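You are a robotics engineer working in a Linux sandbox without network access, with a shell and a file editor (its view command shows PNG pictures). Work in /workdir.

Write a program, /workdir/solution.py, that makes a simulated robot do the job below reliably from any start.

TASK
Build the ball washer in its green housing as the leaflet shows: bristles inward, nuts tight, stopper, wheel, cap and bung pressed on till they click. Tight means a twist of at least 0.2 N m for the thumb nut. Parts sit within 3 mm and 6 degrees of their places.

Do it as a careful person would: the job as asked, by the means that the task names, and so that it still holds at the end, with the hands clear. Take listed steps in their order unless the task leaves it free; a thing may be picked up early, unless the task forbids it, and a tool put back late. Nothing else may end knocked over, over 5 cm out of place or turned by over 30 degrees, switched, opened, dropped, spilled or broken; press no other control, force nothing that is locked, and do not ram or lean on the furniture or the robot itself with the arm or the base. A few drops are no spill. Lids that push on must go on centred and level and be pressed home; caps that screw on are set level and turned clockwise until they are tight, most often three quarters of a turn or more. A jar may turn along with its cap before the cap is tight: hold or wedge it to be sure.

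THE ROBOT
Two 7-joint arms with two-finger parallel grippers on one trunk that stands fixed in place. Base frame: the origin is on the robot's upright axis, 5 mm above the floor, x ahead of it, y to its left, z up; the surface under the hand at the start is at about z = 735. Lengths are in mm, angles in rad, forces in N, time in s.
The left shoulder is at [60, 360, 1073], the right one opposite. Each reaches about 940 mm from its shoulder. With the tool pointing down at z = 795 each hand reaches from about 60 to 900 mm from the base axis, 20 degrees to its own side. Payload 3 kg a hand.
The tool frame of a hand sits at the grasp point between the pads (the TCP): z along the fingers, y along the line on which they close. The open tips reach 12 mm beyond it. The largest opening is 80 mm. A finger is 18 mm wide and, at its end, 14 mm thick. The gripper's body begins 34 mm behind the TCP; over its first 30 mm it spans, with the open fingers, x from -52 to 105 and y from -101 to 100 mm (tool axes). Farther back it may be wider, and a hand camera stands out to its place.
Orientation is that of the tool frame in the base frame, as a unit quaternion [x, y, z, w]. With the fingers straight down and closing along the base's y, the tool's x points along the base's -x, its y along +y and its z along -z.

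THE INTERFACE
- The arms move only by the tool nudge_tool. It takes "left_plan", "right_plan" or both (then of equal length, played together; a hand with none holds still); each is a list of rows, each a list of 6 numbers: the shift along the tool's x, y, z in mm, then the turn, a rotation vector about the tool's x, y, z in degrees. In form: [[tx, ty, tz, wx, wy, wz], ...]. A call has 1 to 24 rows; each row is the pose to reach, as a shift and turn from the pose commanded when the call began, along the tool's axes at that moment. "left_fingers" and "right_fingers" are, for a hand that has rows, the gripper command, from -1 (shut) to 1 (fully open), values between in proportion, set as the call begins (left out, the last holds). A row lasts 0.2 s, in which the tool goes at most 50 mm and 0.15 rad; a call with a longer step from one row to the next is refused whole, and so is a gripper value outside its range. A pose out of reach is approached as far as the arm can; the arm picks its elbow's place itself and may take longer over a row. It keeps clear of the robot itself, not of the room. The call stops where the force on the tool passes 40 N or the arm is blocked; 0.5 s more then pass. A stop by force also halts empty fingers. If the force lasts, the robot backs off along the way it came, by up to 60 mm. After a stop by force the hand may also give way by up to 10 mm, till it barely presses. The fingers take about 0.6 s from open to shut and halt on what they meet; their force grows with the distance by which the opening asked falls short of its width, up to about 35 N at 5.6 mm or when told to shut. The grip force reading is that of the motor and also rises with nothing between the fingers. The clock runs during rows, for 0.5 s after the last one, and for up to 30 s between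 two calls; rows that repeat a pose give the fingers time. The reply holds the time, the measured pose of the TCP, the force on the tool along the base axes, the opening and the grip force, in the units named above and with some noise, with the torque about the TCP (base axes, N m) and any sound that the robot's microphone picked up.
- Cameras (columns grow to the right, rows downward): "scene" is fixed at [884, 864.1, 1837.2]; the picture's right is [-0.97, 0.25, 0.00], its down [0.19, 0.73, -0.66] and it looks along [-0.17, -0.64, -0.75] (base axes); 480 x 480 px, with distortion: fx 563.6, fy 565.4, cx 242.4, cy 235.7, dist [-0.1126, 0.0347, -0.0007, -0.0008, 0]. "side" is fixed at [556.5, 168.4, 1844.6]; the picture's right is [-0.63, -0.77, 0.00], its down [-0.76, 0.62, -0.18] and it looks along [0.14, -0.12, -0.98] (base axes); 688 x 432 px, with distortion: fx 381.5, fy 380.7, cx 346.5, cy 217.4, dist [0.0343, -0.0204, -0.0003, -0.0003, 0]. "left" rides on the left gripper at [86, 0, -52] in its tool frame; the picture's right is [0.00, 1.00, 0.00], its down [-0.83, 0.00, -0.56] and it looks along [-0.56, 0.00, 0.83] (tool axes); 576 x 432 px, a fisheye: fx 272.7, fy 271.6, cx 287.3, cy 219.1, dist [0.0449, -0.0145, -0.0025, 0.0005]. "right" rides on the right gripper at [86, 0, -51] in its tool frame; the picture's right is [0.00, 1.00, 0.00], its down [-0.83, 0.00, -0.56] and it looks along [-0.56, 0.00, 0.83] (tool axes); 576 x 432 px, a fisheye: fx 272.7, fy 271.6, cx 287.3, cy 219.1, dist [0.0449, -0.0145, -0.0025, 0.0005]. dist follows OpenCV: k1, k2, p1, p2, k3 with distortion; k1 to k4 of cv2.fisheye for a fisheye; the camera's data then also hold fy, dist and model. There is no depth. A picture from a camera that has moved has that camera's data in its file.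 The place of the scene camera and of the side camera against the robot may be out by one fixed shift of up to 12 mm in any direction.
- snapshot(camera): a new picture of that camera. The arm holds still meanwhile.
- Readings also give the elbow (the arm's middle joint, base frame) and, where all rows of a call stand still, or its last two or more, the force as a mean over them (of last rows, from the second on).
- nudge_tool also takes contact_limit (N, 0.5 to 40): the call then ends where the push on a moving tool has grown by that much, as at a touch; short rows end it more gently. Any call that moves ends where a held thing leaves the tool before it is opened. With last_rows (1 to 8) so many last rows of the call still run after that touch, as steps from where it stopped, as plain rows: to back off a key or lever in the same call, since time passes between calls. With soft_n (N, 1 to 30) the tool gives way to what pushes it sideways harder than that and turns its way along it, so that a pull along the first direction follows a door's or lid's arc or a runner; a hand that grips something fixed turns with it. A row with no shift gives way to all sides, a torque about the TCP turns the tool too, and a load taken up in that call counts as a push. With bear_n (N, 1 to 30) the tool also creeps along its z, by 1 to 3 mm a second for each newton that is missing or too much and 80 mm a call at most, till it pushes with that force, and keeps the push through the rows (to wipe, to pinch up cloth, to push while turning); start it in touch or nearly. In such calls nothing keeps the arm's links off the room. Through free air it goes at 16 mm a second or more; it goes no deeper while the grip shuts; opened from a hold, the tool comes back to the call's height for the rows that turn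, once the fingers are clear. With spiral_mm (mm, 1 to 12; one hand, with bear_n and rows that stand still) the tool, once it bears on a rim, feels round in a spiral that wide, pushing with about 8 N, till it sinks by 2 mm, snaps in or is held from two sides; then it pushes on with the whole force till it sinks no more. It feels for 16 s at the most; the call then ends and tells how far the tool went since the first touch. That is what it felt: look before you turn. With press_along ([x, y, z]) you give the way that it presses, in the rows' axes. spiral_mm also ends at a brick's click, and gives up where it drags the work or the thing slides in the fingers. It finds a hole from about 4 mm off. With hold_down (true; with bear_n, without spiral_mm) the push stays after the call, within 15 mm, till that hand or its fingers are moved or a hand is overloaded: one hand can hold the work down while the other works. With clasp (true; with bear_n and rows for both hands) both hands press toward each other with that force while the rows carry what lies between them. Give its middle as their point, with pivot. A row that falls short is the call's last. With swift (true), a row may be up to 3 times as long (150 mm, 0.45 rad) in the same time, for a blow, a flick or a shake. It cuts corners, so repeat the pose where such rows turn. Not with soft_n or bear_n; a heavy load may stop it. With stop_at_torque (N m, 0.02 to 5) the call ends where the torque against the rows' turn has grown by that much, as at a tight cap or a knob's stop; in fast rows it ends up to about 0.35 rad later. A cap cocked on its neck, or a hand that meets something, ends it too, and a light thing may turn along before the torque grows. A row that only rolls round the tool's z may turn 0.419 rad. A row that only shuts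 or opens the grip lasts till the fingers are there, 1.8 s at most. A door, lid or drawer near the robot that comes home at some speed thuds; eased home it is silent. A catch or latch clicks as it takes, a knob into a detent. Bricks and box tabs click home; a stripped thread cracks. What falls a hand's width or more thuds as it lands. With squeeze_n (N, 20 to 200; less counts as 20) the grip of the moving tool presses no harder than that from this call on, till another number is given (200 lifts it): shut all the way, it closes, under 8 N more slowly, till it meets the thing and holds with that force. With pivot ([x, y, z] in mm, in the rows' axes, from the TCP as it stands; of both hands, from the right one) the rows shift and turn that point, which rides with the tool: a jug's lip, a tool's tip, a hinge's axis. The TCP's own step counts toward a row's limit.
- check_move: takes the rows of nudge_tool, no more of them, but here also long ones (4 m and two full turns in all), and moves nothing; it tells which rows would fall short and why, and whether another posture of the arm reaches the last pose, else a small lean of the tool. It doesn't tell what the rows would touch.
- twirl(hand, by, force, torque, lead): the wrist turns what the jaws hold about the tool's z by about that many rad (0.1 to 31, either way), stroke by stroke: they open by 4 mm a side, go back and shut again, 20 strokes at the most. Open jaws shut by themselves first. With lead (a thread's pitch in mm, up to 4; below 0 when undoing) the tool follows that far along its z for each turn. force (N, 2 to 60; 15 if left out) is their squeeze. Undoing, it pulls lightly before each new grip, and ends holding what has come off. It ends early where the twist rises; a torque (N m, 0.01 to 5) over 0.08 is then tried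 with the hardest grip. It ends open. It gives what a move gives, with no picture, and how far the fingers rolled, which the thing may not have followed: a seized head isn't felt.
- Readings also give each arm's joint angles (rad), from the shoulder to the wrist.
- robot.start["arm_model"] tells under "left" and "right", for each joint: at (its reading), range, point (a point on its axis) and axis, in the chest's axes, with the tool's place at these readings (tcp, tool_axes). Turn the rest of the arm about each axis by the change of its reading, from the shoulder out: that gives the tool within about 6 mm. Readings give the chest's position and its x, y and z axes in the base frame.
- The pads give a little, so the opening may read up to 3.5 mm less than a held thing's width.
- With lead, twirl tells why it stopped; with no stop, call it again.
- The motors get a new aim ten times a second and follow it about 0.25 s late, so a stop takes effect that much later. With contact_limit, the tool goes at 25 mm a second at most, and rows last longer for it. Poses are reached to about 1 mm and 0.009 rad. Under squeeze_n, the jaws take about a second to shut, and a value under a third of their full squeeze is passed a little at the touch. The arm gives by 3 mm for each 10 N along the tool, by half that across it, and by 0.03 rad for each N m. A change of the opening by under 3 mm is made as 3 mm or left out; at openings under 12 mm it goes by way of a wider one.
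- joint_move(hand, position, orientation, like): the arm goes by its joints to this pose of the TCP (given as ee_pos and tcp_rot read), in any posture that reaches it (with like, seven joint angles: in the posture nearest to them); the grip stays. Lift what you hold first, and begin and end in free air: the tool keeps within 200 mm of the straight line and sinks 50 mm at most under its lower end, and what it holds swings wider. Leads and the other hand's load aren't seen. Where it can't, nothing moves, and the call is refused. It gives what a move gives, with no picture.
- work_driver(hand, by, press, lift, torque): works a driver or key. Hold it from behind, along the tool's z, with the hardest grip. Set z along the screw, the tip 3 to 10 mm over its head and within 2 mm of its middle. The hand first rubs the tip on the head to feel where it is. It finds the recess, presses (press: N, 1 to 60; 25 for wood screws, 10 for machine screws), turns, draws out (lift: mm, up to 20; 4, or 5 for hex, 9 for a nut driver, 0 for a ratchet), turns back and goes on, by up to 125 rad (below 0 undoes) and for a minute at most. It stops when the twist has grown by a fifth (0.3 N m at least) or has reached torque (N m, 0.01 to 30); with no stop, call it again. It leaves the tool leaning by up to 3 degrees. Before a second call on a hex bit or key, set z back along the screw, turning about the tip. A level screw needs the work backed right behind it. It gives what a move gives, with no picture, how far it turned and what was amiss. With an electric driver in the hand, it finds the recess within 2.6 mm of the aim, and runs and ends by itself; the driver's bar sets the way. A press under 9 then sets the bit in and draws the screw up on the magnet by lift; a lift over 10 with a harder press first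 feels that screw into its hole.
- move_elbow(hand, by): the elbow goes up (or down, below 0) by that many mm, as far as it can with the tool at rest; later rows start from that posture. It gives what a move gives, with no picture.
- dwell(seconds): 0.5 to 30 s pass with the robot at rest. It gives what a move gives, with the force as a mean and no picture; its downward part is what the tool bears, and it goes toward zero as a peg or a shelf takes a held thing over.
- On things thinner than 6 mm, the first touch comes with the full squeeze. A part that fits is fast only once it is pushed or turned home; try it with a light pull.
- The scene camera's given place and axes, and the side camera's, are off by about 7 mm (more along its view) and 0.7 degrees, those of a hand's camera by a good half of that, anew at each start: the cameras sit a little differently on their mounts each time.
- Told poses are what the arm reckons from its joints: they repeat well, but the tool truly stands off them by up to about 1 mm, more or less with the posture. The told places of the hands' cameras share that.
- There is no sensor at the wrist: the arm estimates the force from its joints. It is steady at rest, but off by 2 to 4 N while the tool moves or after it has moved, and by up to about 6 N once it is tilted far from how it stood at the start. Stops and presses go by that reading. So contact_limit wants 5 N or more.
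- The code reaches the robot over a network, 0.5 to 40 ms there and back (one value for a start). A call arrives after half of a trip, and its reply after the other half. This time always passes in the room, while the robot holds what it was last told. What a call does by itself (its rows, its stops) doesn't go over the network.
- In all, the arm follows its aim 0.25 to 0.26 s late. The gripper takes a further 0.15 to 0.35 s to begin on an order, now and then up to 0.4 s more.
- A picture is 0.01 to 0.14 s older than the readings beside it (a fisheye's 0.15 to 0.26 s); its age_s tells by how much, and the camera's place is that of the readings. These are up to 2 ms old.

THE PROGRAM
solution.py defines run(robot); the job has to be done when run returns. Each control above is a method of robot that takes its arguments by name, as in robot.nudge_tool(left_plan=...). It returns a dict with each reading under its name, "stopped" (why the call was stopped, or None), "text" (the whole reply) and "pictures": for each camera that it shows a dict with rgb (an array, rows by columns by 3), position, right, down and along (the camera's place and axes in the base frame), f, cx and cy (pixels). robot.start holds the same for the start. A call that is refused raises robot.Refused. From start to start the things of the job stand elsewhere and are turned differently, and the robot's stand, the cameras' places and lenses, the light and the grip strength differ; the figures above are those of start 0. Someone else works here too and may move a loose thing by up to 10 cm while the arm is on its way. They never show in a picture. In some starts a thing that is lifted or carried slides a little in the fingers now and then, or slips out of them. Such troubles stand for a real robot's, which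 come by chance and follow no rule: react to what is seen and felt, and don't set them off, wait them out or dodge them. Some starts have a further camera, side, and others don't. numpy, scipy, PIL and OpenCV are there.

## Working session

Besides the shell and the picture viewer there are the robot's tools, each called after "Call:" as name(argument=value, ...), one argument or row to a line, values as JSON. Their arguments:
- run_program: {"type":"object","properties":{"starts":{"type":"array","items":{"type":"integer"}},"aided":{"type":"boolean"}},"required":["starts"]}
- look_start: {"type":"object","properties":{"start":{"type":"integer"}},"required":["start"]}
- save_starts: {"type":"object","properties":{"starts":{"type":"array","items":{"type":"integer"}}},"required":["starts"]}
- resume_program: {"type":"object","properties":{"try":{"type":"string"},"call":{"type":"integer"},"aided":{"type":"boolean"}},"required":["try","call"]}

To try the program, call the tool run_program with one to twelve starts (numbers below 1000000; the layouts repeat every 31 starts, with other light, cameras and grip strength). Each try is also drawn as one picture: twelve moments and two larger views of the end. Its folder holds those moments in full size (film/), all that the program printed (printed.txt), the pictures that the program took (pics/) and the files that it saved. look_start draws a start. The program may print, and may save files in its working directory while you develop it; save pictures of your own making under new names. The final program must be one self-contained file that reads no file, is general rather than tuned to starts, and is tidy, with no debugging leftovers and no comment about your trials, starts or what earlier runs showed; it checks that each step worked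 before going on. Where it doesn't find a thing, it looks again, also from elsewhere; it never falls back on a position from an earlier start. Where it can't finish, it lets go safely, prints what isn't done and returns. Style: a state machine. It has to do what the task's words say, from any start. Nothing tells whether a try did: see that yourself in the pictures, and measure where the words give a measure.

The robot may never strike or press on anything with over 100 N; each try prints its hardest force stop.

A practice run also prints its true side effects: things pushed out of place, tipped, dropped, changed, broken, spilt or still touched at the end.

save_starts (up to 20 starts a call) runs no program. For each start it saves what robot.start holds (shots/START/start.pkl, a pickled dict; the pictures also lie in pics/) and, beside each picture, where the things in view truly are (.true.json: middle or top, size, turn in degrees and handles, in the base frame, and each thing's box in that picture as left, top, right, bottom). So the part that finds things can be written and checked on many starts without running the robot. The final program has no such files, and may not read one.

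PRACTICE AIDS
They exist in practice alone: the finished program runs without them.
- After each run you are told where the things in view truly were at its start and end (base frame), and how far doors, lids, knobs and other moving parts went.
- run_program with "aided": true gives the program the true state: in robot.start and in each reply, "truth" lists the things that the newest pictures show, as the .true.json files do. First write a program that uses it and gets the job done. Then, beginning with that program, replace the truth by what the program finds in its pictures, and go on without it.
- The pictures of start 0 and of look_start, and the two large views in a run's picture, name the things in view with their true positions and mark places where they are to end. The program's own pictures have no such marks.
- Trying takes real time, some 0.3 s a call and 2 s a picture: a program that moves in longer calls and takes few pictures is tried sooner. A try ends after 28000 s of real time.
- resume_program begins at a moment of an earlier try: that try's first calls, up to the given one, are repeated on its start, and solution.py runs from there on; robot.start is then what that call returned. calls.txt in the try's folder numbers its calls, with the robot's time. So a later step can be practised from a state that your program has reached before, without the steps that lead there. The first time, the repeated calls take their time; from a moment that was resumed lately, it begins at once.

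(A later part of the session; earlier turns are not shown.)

View /workdir/v/a.png

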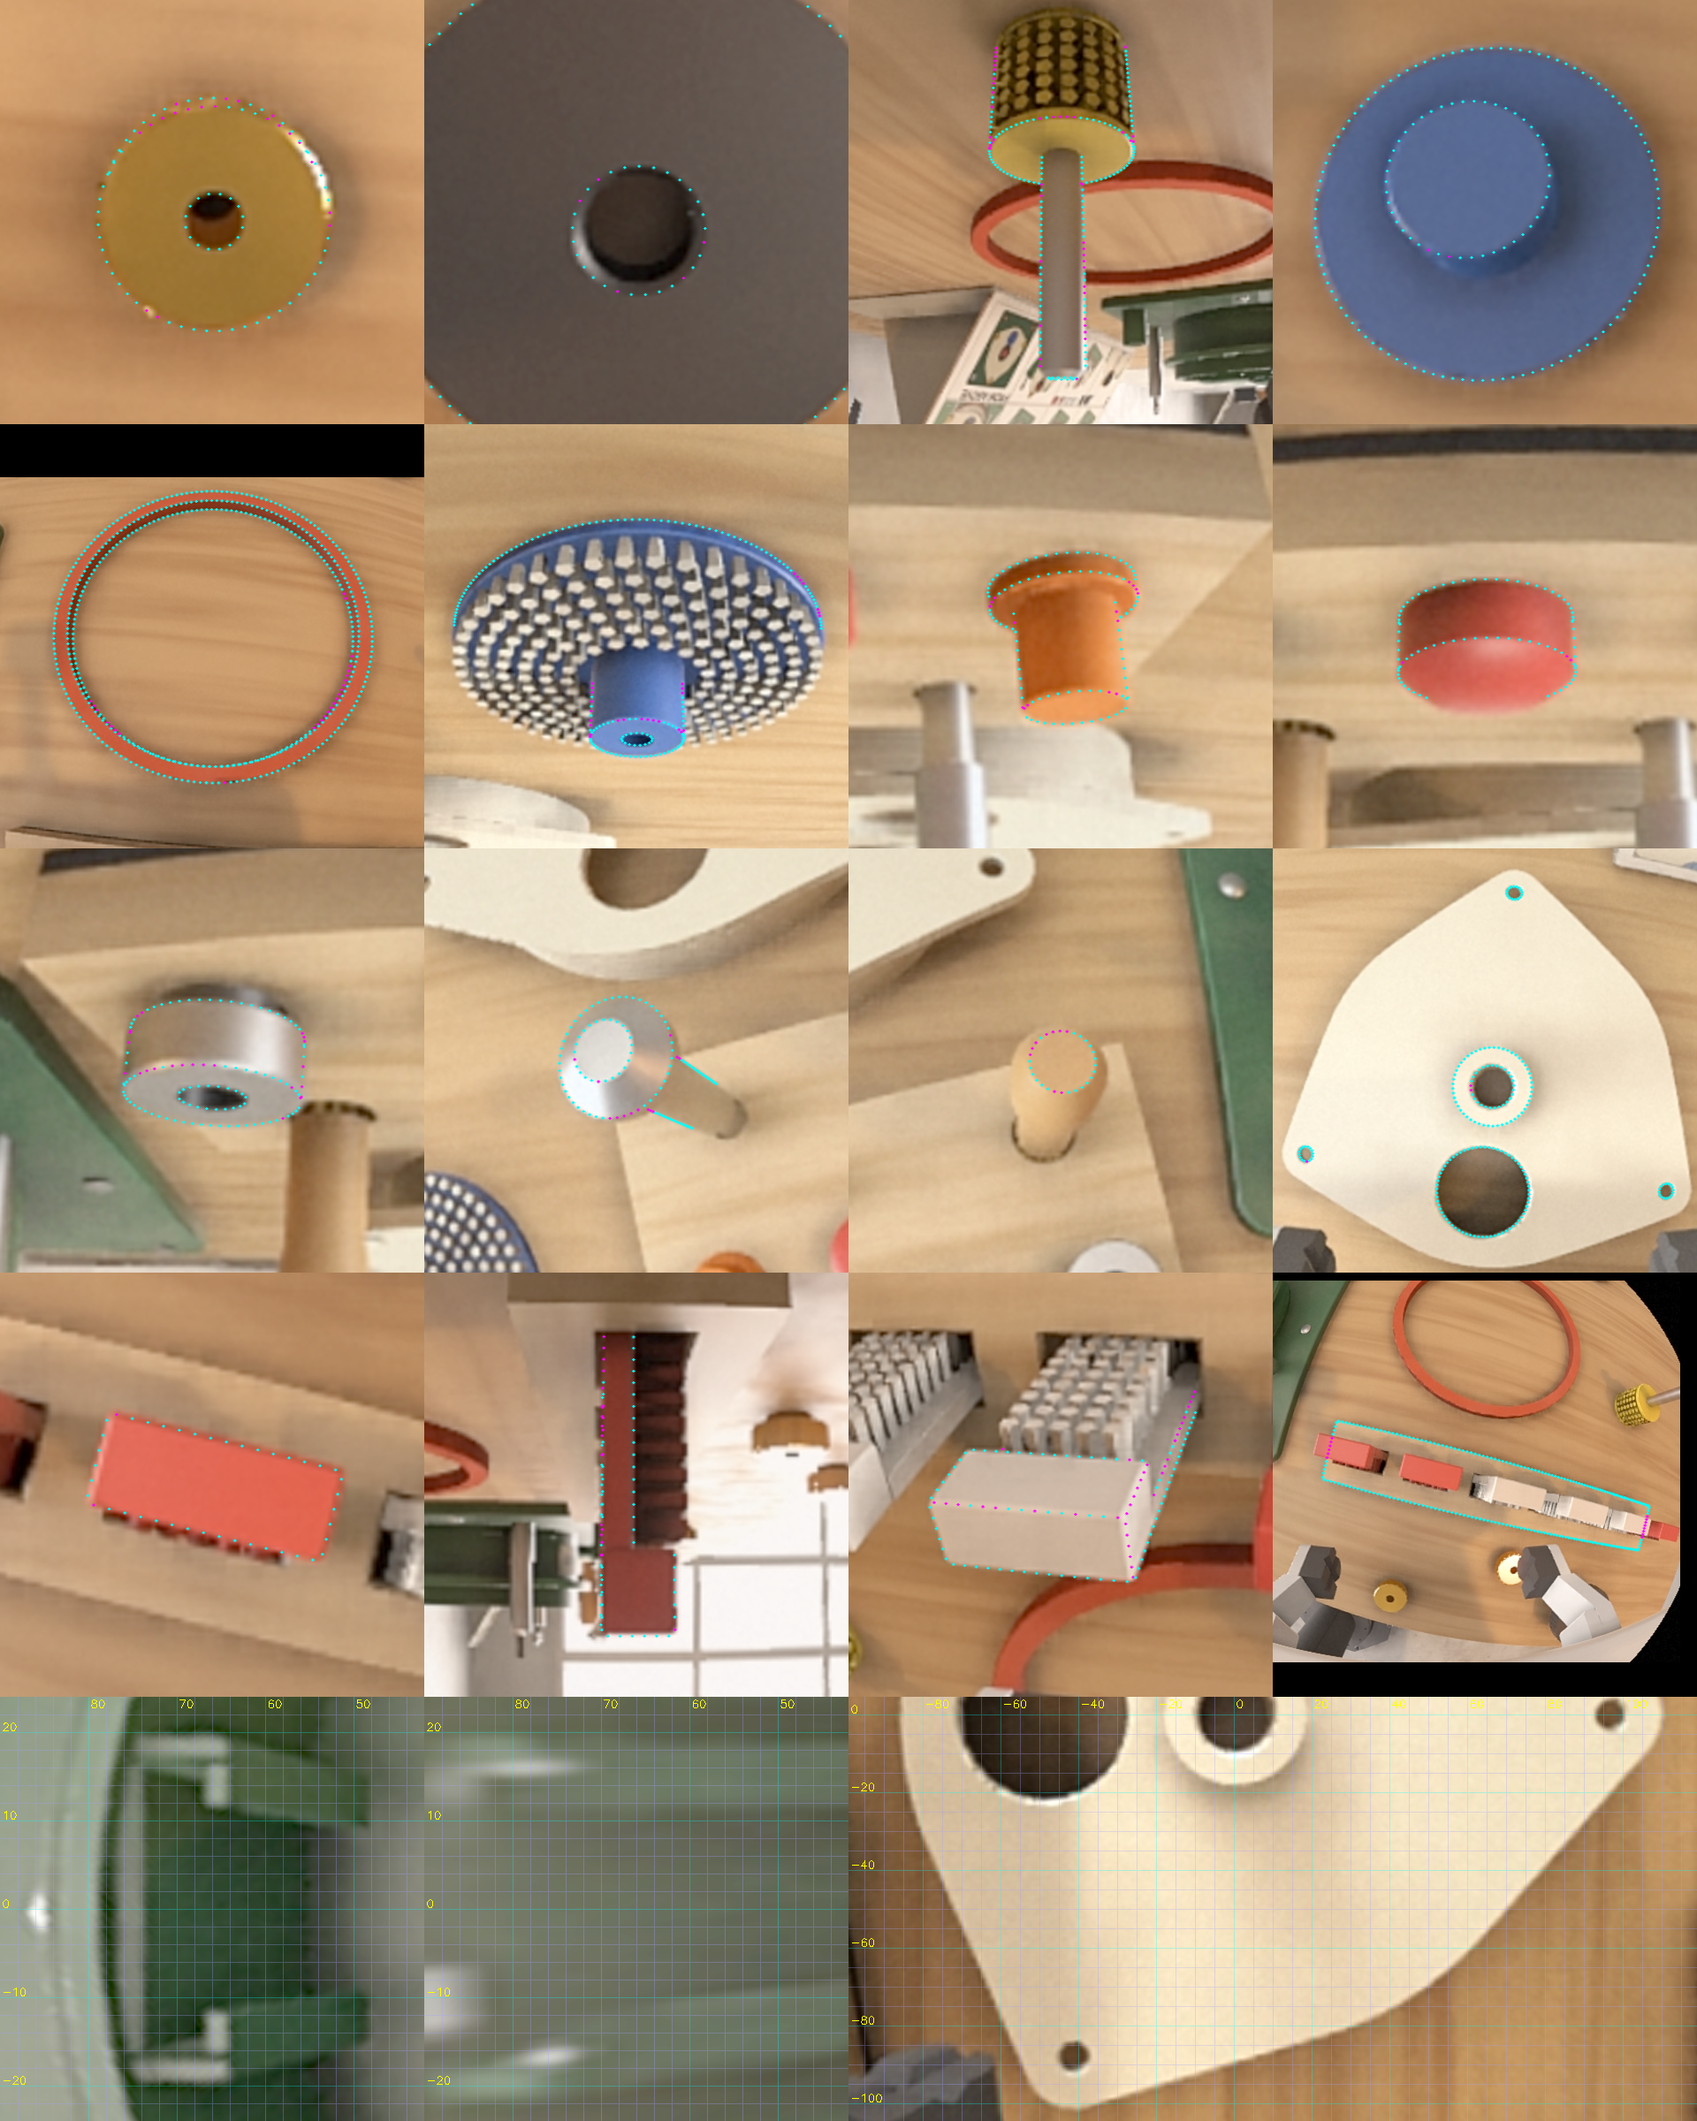

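```bash
cd /workdir && ls -la . src dev runs && cat build.sh && cat src/00_head.py src/10_geometry.py
```

```text
.:
total 48
drwxr-xr-x  9 agent agent 4096 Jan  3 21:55 .
drwxr-xr-x 22 root  root  4096 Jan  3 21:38 ..
-rwxr-xr-x  1 agent agent   50 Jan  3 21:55 build.sh
drwxr-xr-x  2 agent agent 4096 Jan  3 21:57 dev
drwxr-xr-x  2 agent agent 4096 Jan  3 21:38 pics
drwxr-xr-x  8 agent agent 4096 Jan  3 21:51 runs
drwxr-xr-x 42 agent agent 4096 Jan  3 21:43 shots
-rw-r--r--  1 agent agent 4130 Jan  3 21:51 solution.py
drwxr-xr-x  2 agent agent 4096 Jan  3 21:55 src
drwxr-xr-x  3 agent agent 4096 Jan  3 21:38 start0
drwxr-xr-x  2 agent agent 4096 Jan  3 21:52 v

dev:
total 80
drwxr-xr-x 2 agent agent  4096 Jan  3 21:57 .
drwxr-xr-x 9 agent agent  4096 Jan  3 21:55 ..
-rw-r--r-- 1 agent agent  3219 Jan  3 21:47 base0.py
-rw-r--r-- 1 agent agent  3589 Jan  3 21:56 cal005.pkl
-rw-r--r-- 1 agent agent  2381 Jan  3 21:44 geo.py
-rw-r--r-- 1 agent agent 15126 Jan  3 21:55 lib.py
-rw-r--r-- 1 agent agent   650 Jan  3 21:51 logview.py
-rw-r--r-- 1 agent agent  1396 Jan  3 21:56 m_housing.py
-rw-r--r-- 1 agent agent  3605 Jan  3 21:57 m_parts.py
-rw-r--r-- 1 agent agent  1147 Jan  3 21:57 m_side.py
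-rw-r--r-- 1 agent agent  4497 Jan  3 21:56 meas.py
-rw-r--r-- 1 agent agent   664 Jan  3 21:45 mont.py
-rw-r--r-- 1 agent agent   246 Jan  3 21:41 show_start.py
-rw-r--r-- 1 agent agent  2167 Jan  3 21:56 sift005.pkl
-rw-r--r-- 1 agent agent  2011 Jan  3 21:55 sift_cal.py
-rw-r--r-- 1 agent agent  1254 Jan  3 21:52 util.py

runs:
total 32
drwxr-xr-x 8 agent agent 4096 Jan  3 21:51 .
drwxr-xr-x 9 agent agent 4096 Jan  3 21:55 ..
drwxr-xr-x 4 agent agent 4096 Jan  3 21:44 003_start2
drwxr-xr-x 4 agent agent 4096 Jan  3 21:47 004_start2
drwxr-xr-x 4 agent agent 4096 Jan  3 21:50 005_start2
drwxr-xr-x 4 agent agent 4096 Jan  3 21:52 006_start14
drwxr-xr-x 4 agent agent 4096 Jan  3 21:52 006_start19
drwxr-xr-x 4 agent agent 4096 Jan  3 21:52 006_start21

src:
total 32
drwxr-xr-x 2 agent agent 4096 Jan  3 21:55 .
drwxr-xr-x 9 agent agent 4096 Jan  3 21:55 ..
-rw-r--r-- 1 agent agent  406 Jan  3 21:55 00_head.py
-rw-r--r-- 1 agent agent 7216 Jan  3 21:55 10_geometry.py
-rw-r--r-- 1 agent agent  558 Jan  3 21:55 20_models.py
-rw-r--r-- 1 agent agent 6946 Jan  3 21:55 30_vision.py
#!/bin/bash
cd /workdir
cat src/*.py > dev/lib.py
"""Builds the ball washer of the leaflet with a two-armed robot.

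Lengths are in mm and angles in degrees, unless a name says otherwise.  A pose is a 4 x 4 matrix.
A part's frame has its origin in the middle of its foot and z up its axis.
"""
import itertools
from dataclasses import dataclass, field
from enum import Enum, auto

import cv2
import numpy as np
from scipy.spatial.transform import Rotation


# ----------------------------------------------------------------------------------------------
# Geometry
# ----------------------------------------------------------------------------------------------

UP = np.array([0.0, 0.0, 1.0])
norm = np.linalg.norm
inverse = np.linalg.inv


def turn(vector):
    """Rotation matrix of a rotation vector."""
    return cv2.Rodrigues(np.radians(np.asarray(vector, float)))[0]


def turn_vector(matrix):
    return Rotation.from_matrix(matrix[:3, :3]).as_rotvec(degrees=True)


def pose(position=(0, 0, 0), rotation=np.eye(3)):
    result = np.eye(4)
    result[:3, :3], result[:3, 3] = rotation, position
    return result


def upright(position, yaw=0.0):
    return pose(position, turn(UP * yaw))


def apply(frame, points):
    return np.asarray(points, float) @ frame[:3, :3].T + frame[:3, 3]


def shifted(frame, shift):
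    return pose(frame[:3, 3] + shift, frame[:3, :3])


def raised(frame, height):
    return shifted(frame, UP * height)


def moved(frame, step, pivot):
    """The frame shifted by step[:3] and turned by step[3:] about the pivot."""
    rotation = turn(step[3:6])
    return pose(pivot + step[:3] - rotation @ pivot, rotation) @ frame


def heading(vector):
    return np.degrees(np.arctan2(vector[1], vector[0]))


def polar(radius, angle, z=0.0):
    return np.array([radius * np.cos(np.radians(angle)), radius * np.sin(np.radians(angle)), z])


def wrap(angle):
    return (angle + 180.0) % 360.0 - 180.0


def swing(start, end):
    """Shortest rotation vector that takes one unit vector to another."""
    axis = np.cross(start, end)
    return axis / (norm(axis) + 1e-12) * np.degrees(np.arctan2(norm(axis), np.dot(start, end)))


def tilt_of(frame):
    return np.degrees(np.arccos(np.clip(frame[2, 2], -1, 1)))


def yaw_of(frame):
    return heading(frame[:3, 0])


def rectangle(x0, x1, y0, y1):
    return np.array([[x0, y0], [x1, y0], [x1, y1], [x0, y1]], float)


class Shape:
    """A rigid body of upright tubes and prisms, with the edges that a camera sees of it."""

    def __init__(self, spacing=2.0):
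        self.spacing = spacing
        self.tubes, self.prisms = [], []
        self.edges = np.zeros((0, 7))       # point, tangent, and a radius where it is a flank

    def _add(self, points, tangents, radius=0.0):
        points, tangents = np.broadcast_arrays(points, tangents)
        radii = np.broadcast_to(radius, len(points))
        self.edges = np.vstack([self.edges, np.column_stack([points, tangents, radii])])
        return self

    def _shares(self, length, least):
        count = max(least, int(length / self.spacing + 0.37))
        return (np.arange(count) + 0.5) / count

    def circle(self, radius, z, at=(0, 0), arc=(0, 360)):
        span = arc[1] - arc[0]
        angles = arc[0] + span * self._shares(radius * np.radians(span), int(span / 22))
        return self._add([polar(radius, a, z) + (at[0], at[1], 0) for a in angles],
                         [polar(1, a + 90) for a in angles])

    def line(self, start, end):
        way = np.subtract(end, start)
        return self._add(start + self._shares(norm(way), 2)[:, None] * way, way / norm(way))

    def flank(self, radius, z0, z1, at=(0, 0)):
        """The two outlines of a cylinder, which depend on where it is seen from."""
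        heights = z0 + (z1 - z0) * self._shares(z1 - z0, 1)
        return self._add([(at[0], at[1], z) for z in heights], UP, radius)

    def tube(self, radius, z0, z1, bore=0.0, at=(0, 0), edges="top flank"):
        self.tubes.append((at[0], at[1], radius, bore, z0, z1))
        if "top" in edges:
            self.circle(radius, z1, at)
            if bore:
                self.circle(bore, z1, at)
        if "foot" in edges:
            self.circle(radius, z0, at)
        if "flank" in edges:
            self.flank(radius, z0, z1, at)
        return self

    def prism(self, corners, z0, z1, yaw=0.0, edges=""):
        """A convex prism; its corners run anticlockwise."""
        corners = np.asarray(corners, float) @ turn(UP * yaw)[:2, :2].T
        following = np.roll(corners, -1, axis=0)
        normals = (following - corners)[:, ::-1] * (1, -1)
        normals /= norm(normals, axis=1, keepdims=True)
        walls = np.column_stack([normals, 0 * normals[:, 0], (normals * corners).sum(axis=1)])
        self.prisms.append(np.vstack([walls, [0, 0, 1, z1], [0, 0, -1, -z0]]))
        for a, b in zip(corners, following):
            if "top" in edges:
                self.line((*a, z1), (*b, z1))
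            if "flank" in edges:
                self.line((*a, z0), (*a, z1))
        return self

    def outline(self, eye):
        """Points and tangents of all edges, for an eye given in the shape's frame."""
        points, tangents, radii = self.edges[:, :3].copy(), self.edges[:, 3:6], self.edges[:, 6]
        flanks = radii > 0
        toward = (eye - points[flanks]) * (1, 1, 0)
        distance = norm(toward, axis=1, keepdims=True) + 1e-9
        radius = radii[flanks, None]
        cosine = np.minimum(radius / distance, 1.0)
        middle = points[flanks] + toward / distance * radius * cosine
        aside = np.cross(UP, toward / distance) * radius * np.sqrt(1 - cosine ** 2)
        points[flanks] = middle + aside
        return np.vstack([points, middle - aside]), np.vstack([tangents, tangents[flanks]])

    def hides(self, points, eye, grow=-0.25):
        """Which of the points lie behind the shape, itself grown by a margin."""
        ways = eye - points
        ways[np.abs(ways) < 1e-9] = 1e-9
        hidden = np.zeros(len(points), bool)
        for x, y, radius, bore, z0, z1 in self.tubes:
            ends = (np.array([[z0 - grow], [z1 + grow]]) - points[:, 2]) / ways[:, 2]
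            first, last = np.clip(np.sort(ends, axis=0), 0, 1)
            start, way = points[:, :2] - (x, y), ways[:, :2]
            nearest = np.clip(-(start * way).sum(axis=1) / (way * way).sum(axis=1), first, last)
            near, enter, leave = (norm(start + way * share[:, None], axis=1)
                                  for share in (nearest, first, last))
            hidden |= ((last > first) & (near < radius + grow)
                       & (np.maximum(enter, leave) > (bore - grow if bore else -1)))
        for planes in self.prisms:
            speed = ways @ planes[:, :3].T + 1e-12
            cuts = (planes[:, 3] + grow - points @ planes[:, :3].T) / speed
            hidden |= (np.where(speed < 0, cuts, 0).max(axis=1)
                       < np.where(speed > 0, cuts, 1).min(axis=1))
        return hidden

    def distance(self, points):
        """How far each point is from the shape; below zero inside it."""
        nearest = np.full(len(points), np.inf)
        for x, y, radius, bore, z0, z1 in self.tubes:
            out = np.hypot(points[:, 0] - x, points[:, 1] - y)
            across = np.maximum(out - radius, bore - out) if bore else out - radius
            along = np.maximum(z0 - points[:, 2], points[:, 2] - z1)
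            nearest = np.minimum(nearest, np.maximum(across, along))
        for planes in self.prisms:
            nearest = np.minimum(nearest, (points @ planes[:, :3].T - planes[:, 3]).max(axis=1))
        return nearest
```

```bash
cd /workdir && cat src/20_models.py src/30_vision.py dev/base0.py
```

```text
IMAGE_CIRCLE = 1.06
FINGER = (Shape(1.0).prism(rectangle(0, 14.5, -6, 12.3), -9, 9)
          .prism([(9, -5), (19, -24), (26.5, -24), (15.5, -5)], -10, 10)
          .prism(rectangle(13, 26.5, -40, -23), -10.5, 10.5))
PALM = Shape().prism(rectangle(-24, 24, -101, 101), -100, -34)


def finger_frames(width):
    return [pose((0, side * width / 2, 0), np.array([[0, 0, side], [side, 0, 0], [0, 1, 0]]))
            for side in (1, -1)]


def hand_bodies(tool, width):
    return [(PALM, tool)] + [(FINGER, tool @ frame) for frame in finger_frames(width)]


# ----------------------------------------------------------------------------------------------
# Vision: shapes are fitted to the edges in the pictures of the hand cameras
# ----------------------------------------------------------------------------------------------

def camera_pose(picture):
    left, _, right = np.linalg.svd(np.array([picture[k] for k in ("right", "down", "along")]).T)
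    return pose(picture["position"], left @ right)


def sample(image, pixels):
    """The image's values at pixels of any array shape."""
    flat = np.asarray(pixels, np.float32).reshape(-1, 2)
    count = len(flat)
    flat = np.vstack([flat, np.zeros((1024 - count % 1024, 2), np.float32)]).reshape(-1, 1024, 2)
    values = cv2.remap(image, flat, None, cv2.INTER_LINEAR)
    values = values.reshape(-1, *image.shape[2:])[:count]
    return values.reshape(*np.shape(pixels)[:-1], *image.shape[2:])


class View:
    """A picture, with the poses of its camera and of the tool that carries it."""

    def __init__(self, picture, tool, mount, width):
        self.tool, self.mount, self.width = tool, mount, width
        self.focal = np.array([picture["f"], picture.get("fy", picture["f"])])
        self.centre = np.array([picture["cx"], picture["cy"]])
        self.lens = np.append(picture.get("dist", []), np.zeros(5))
        self.fisheye = picture.get("model") == "fisheye"
        self.rgb = cv2.GaussianBlur(np.asarray(picture["rgb"], np.float32), (0, 0), 0.7)
        self.size = np.array(self.rgb.shape[1::-1])
        level = cv2.GaussianBlur(self.rgb.mean(axis=2), (0, 0), 5)[..., None] + 35
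        dx, dy = (cv2.Scharr(self.rgb, -1, *order) / (32 * level) for order in ((1, 0), (0, 1)))
        self.slopes = np.dstack([(a * b).sum(axis=2) for a, b in ((dx, dx), (dx, dy), (dy, dy))])

    @property
    def camera(self):
        return self.tool @ self.mount

    def pixels(self, local):
        """Where points of the camera's own frame lie in the picture."""
        k = self.lens
        x, y, z = np.moveaxis(local, -1, 0)
        if self.fisheye:
            out = np.hypot(x, y) + 1e-9
            angle = np.arctan2(out, z)
            scale = angle * np.polyval([*k[3::-1], 1], angle ** 2) / out
            x, y = x * scale, y * scale
        else:
            depth = np.maximum(z, 0.6 * np.hypot(x, y) + 1e-6)
            x, y = x / depth, y / depth
            square = x * x + y * y
            scale = np.polyval([k[4], k[1], k[0], 1], square) + 2 * (k[2] * y + k[3] * x)
            x, y = x * scale + k[3] * square, y * scale + k[2] * square
        return np.stack([x, y], axis=-1) * self.focal + self.centre

    def project(self, points):
        return self.pixels(apply(inverse(self.camera), points))

    def shows(self, points, others=()):
        """Which points are in the picture, and behind neither the hand nor one of the others."""
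        pixels = self.project(points)
        seen = ((pixels > 5) & (pixels < self.size - 6)).all(axis=1)
        if self.fisheye:
            seen &= norm((pixels - self.centre) / self.focal, axis=1) < IMAGE_CIRCLE
        for shape, frame in [*others, *hand_bodies(self.tool, self.width)]:
            back = inverse(frame)
            seen[seen] = ~shape.hides(apply(back, points[seen]), (back @ self.camera)[:3, 3], 0.4)
        return seen

    def outline(self, shape, frame, others=(), own_hand=False):
        """The visible edge points of a shape: in its frame, as pixels, and their normals there."""
        eye = (inverse(frame) @ self.camera)[:3, 3]
        points, tangents = shape.outline(eye)
        seen = ~shape.hides(points, eye)
        if not own_hand:
            seen &= self.shows(apply(frame, points), others)
        pixels = self.project(apply(frame, points))
        along = self.project(apply(frame, points + tangents * 0.1)) - pixels
        length = norm(along, axis=1, keepdims=True)
        seen &= length[:, 0] > 0.035 * self.focal[0] / norm(points - eye, axis=1)
        self.seen = seen
        return points[seen], pixels[seen], (along[seen, ::-1] * (1, -1) / length[seen])

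    def contrast(self, pixels, normals):
        """How much the picture looks like an edge with that normal, from 0 to 1."""
        xx, xy, yy = np.moveaxis(sample(self.slopes, pixels), -1, 0)
        u, v = np.moveaxis(normals, -1, 0)
        across = xx * u * u + 2 * xy * u * v + yy * v * v
        strength = np.sqrt(np.maximum(across - 3 * (xx + yy - across), 0))
        return strength / (strength + 0.08)

    def edges_near(self, pixels, normals, reach):
        """The likeliest edge along each normal: its offset and its weight."""
        steps = np.arange(-reach - 1, reach + 1.1, 0.5)
        profile = self.contrast(pixels[:, None] + normals[:, None] * steps[:, None], normals[:, None])
        profile = cv2.GaussianBlur(profile / (1 - profile), (5, 1), 1.0)
        before, here, after = profile[:, :-2], profile[:, 1:-1], profile[:, 2:]
        quality = np.where((here >= before) & (here > after) & (here > 0.2), here / (1 + here), 0)
        best = np.argmax(quality * np.exp(-0.5 * (steps[1:-1] / (0.7 * reach)) ** 2), axis=1)
        before, here, after, quality = (values[np.arange(len(best)), best]
                                        for values in (before, here, after, quality))
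        fraction = np.clip((after - before) / (4 * here - 2 * (before + after) + 1e-9), -0.5, 0.5)
        return steps[best + 1] + 0.5 * fraction, quality


class Match:
    """Edge points of a shape, paired with the edges found near them in one view."""

    def __init__(self, view, shape, frame, reach, others=(), own_hand=False):
        self.view = view
        self.points, pixels, self.normals = view.outline(shape, frame, others, own_hand)
        self.offsets = self.weights = np.zeros(0)
        if len(pixels):
            self.offsets, self.weights = view.edges_near(pixels, self.normals, reach)
        self.found = pixels + self.normals * self.offsets[:, None]

    def errors(self, frame_in_camera):
        pixels = self.view.pixels(apply(frame_in_camera, self.points))
        return ((pixels - self.found) * self.normals).sum(axis=1)

    def agreeing(self):
        return (self.weights > 0.22) & (np.abs(self.offsets) < 1.1)


def robust_step(errors, weights, state, spread, tolerance):
    """One Gauss-Newton step that discounts errors over the tolerance (pixels) and keeps each
    number of the state within about its spread of zero."""
    now = errors(state)
    slopes = np.array([(errors(state + step) - now) / 1e-3 for step in np.eye(len(state)) * 1e-3]).T
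    prior = np.diag(1 / np.square(spread))
    change = np.zeros(len(state))
    for scale in (2, 1.5, 1, 1, 1):
        trust = weights / (1 + ((now + slopes @ change) / (scale * tolerance)) ** 2) ** 2
        weighted = slopes.T * trust
        change = -np.linalg.solve(weighted @ slopes + prior, weighted @ now + prior @ state)
    return state + change

import numpy as np, cv2, time, pickle
from scipy.spatial.transform import Rotation as Rot
DOWN=np.array([[-1.,0,0],[0,1,0],[0,0,-1]])
SH={'left':np.array([60,360,1073.]),'right':np.array([60,-360,1073.])}
def Rz(d): return Rot.from_euler('z',d,degrees=True).as_matrix()
def Ry(d): return Rot.from_euler('y',d,degrees=True).as_matrix()
def ori(yaw=0,tilt=0,roll=0): return Rz(yaw)@Ry(-tilt)@DOWN@Rz(roll)
def azim(h,p): d=np.asarray(p)-SH[h]; return np.degrees(np.arctan2(d[1],d[0]))
def split(h,p,R):
    z=R[:,2]; ax=np.cross([0,0,-1],z); s=np.linalg.norm(ax)
    lean=ax/(s+1e-12)*np.arctan2(s,-z[2])
    M=Rot.from_rotvec(lean).as_matrix().T@R@DOWN.T
    spin=np.degrees(np.arctan2(M[1,0],M[0,0]))
    mid=azim(h,p)+(45 if h=='right' else -45)
    return lean,(spin-mid+180)%360-180+mid
def join(lean,spin): return Rot.from_rotvec(lean).as_matrix()@Rz(spin)@DOWN
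def stretch(h,p,R):
    f=np.asarray(p)-207*R[:,2]-SH[h]; a=f@R[:,2]
    return np.hypot(a,np.sqrt(f@f-a*a)-88)
class Bot:
    def __init__(s,robot): s.r=robot; s.last=robot.start; s.log=[]
    def pose(s,h): return np.array(s.last[h+'_ee_pos'],float),Rot.from_quat(s.last[h+'_tcp_rot']).as_matrix()
    def move(s,h,p,R=None,step=40,astep=0.13,fingers=None,hold=0,**kw):
        p=np.asarray(p,float)
        for _ in range(6):
            p0,R0=s.pose(h)
            if R is None: R=R0
            l0,s0=split(h,p0,R0); l1,s1=split(h,p,R)
            n=int(max(1,np.ceil(np.linalg.norm(p-p0)/step),np.ceil(np.hypot(np.linalg.norm(l1-l0),np.radians(s1-s0))*1.1/astep)))
            rows=[]
            for k in range(1,min(n,24)+1):
                u=k/n
                rows.append([*map(float,R0.T@(p-p0)*u),*map(float,Rot.from_matrix(R0.T@join(l0+(l1-l0)*u,s0+(s1-s0)*u)).as_rotvec(degrees=True))])
            rows+= [rows[-1]]*min(hold,24-len(rows))
            a={h+'_plan':rows}
            if fingers is not None: a[h+'_fingers']=fingers/40-1
            s.last=s.r.nudge_tool(**a,**kw)
            if s.last['stopped']: print('STOP',s.last['stopped'])
            if n<=24 or s.last['stopped']: return s.last
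    def snap(s,h,tag=''):
        r=s.r.snapshot(camera=h); p=r['pictures'][h]
        s.log.append(dict(tag=tag,hand=h,pic=p,read={k:v for k,v in s.last.items() if k.startswith(h)}))
        return r
    def save(s): pickle.dump(s.log,open('log.pkl','wb'))
    def look(s,h,target,dist,yaw=0,tilt=0,roll=0,tag='',zmin=0,via=None):
        R=ori(yaw,tilt,roll); al=R@np.array([-0.56,0,0.83]); al/=np.linalg.norm(al)
        while True:
            p=np.asarray(target,float)-al*dist-R@np.array([86,0,-52.])
            low=min((p+R@np.array(q))[2] for q in ([9,54,12],[-9,-54,12],[9,-54,12],[-9,54,12],[30,101,-34],[-30,101,-34],[30,-101,-34],[-30,-101,-34],[-52,0,-38],[105,0,-45],[115,0,-65],[60,0,-200],[-60,0,-200]))
            if low>=zmin: break
            dist+=5
        if stretch(h,p,R)>714: print('skip',tag,stretch(h,p,R)); return
        if via:
            p0,R0=s.pose(h)
            if p0[2]<via: s.move(h,[*p0[:2],via],R0)
            s.move(h,[*p[:2],max(via,p[2])],R)
        s.move(h,p,R,hold=3)
        print(tag,h,'at',p.round(),s.last[h+'_ee_pos'],s.last[h+'_joint angles'],dist)
        return s.snap(h,tag)
```

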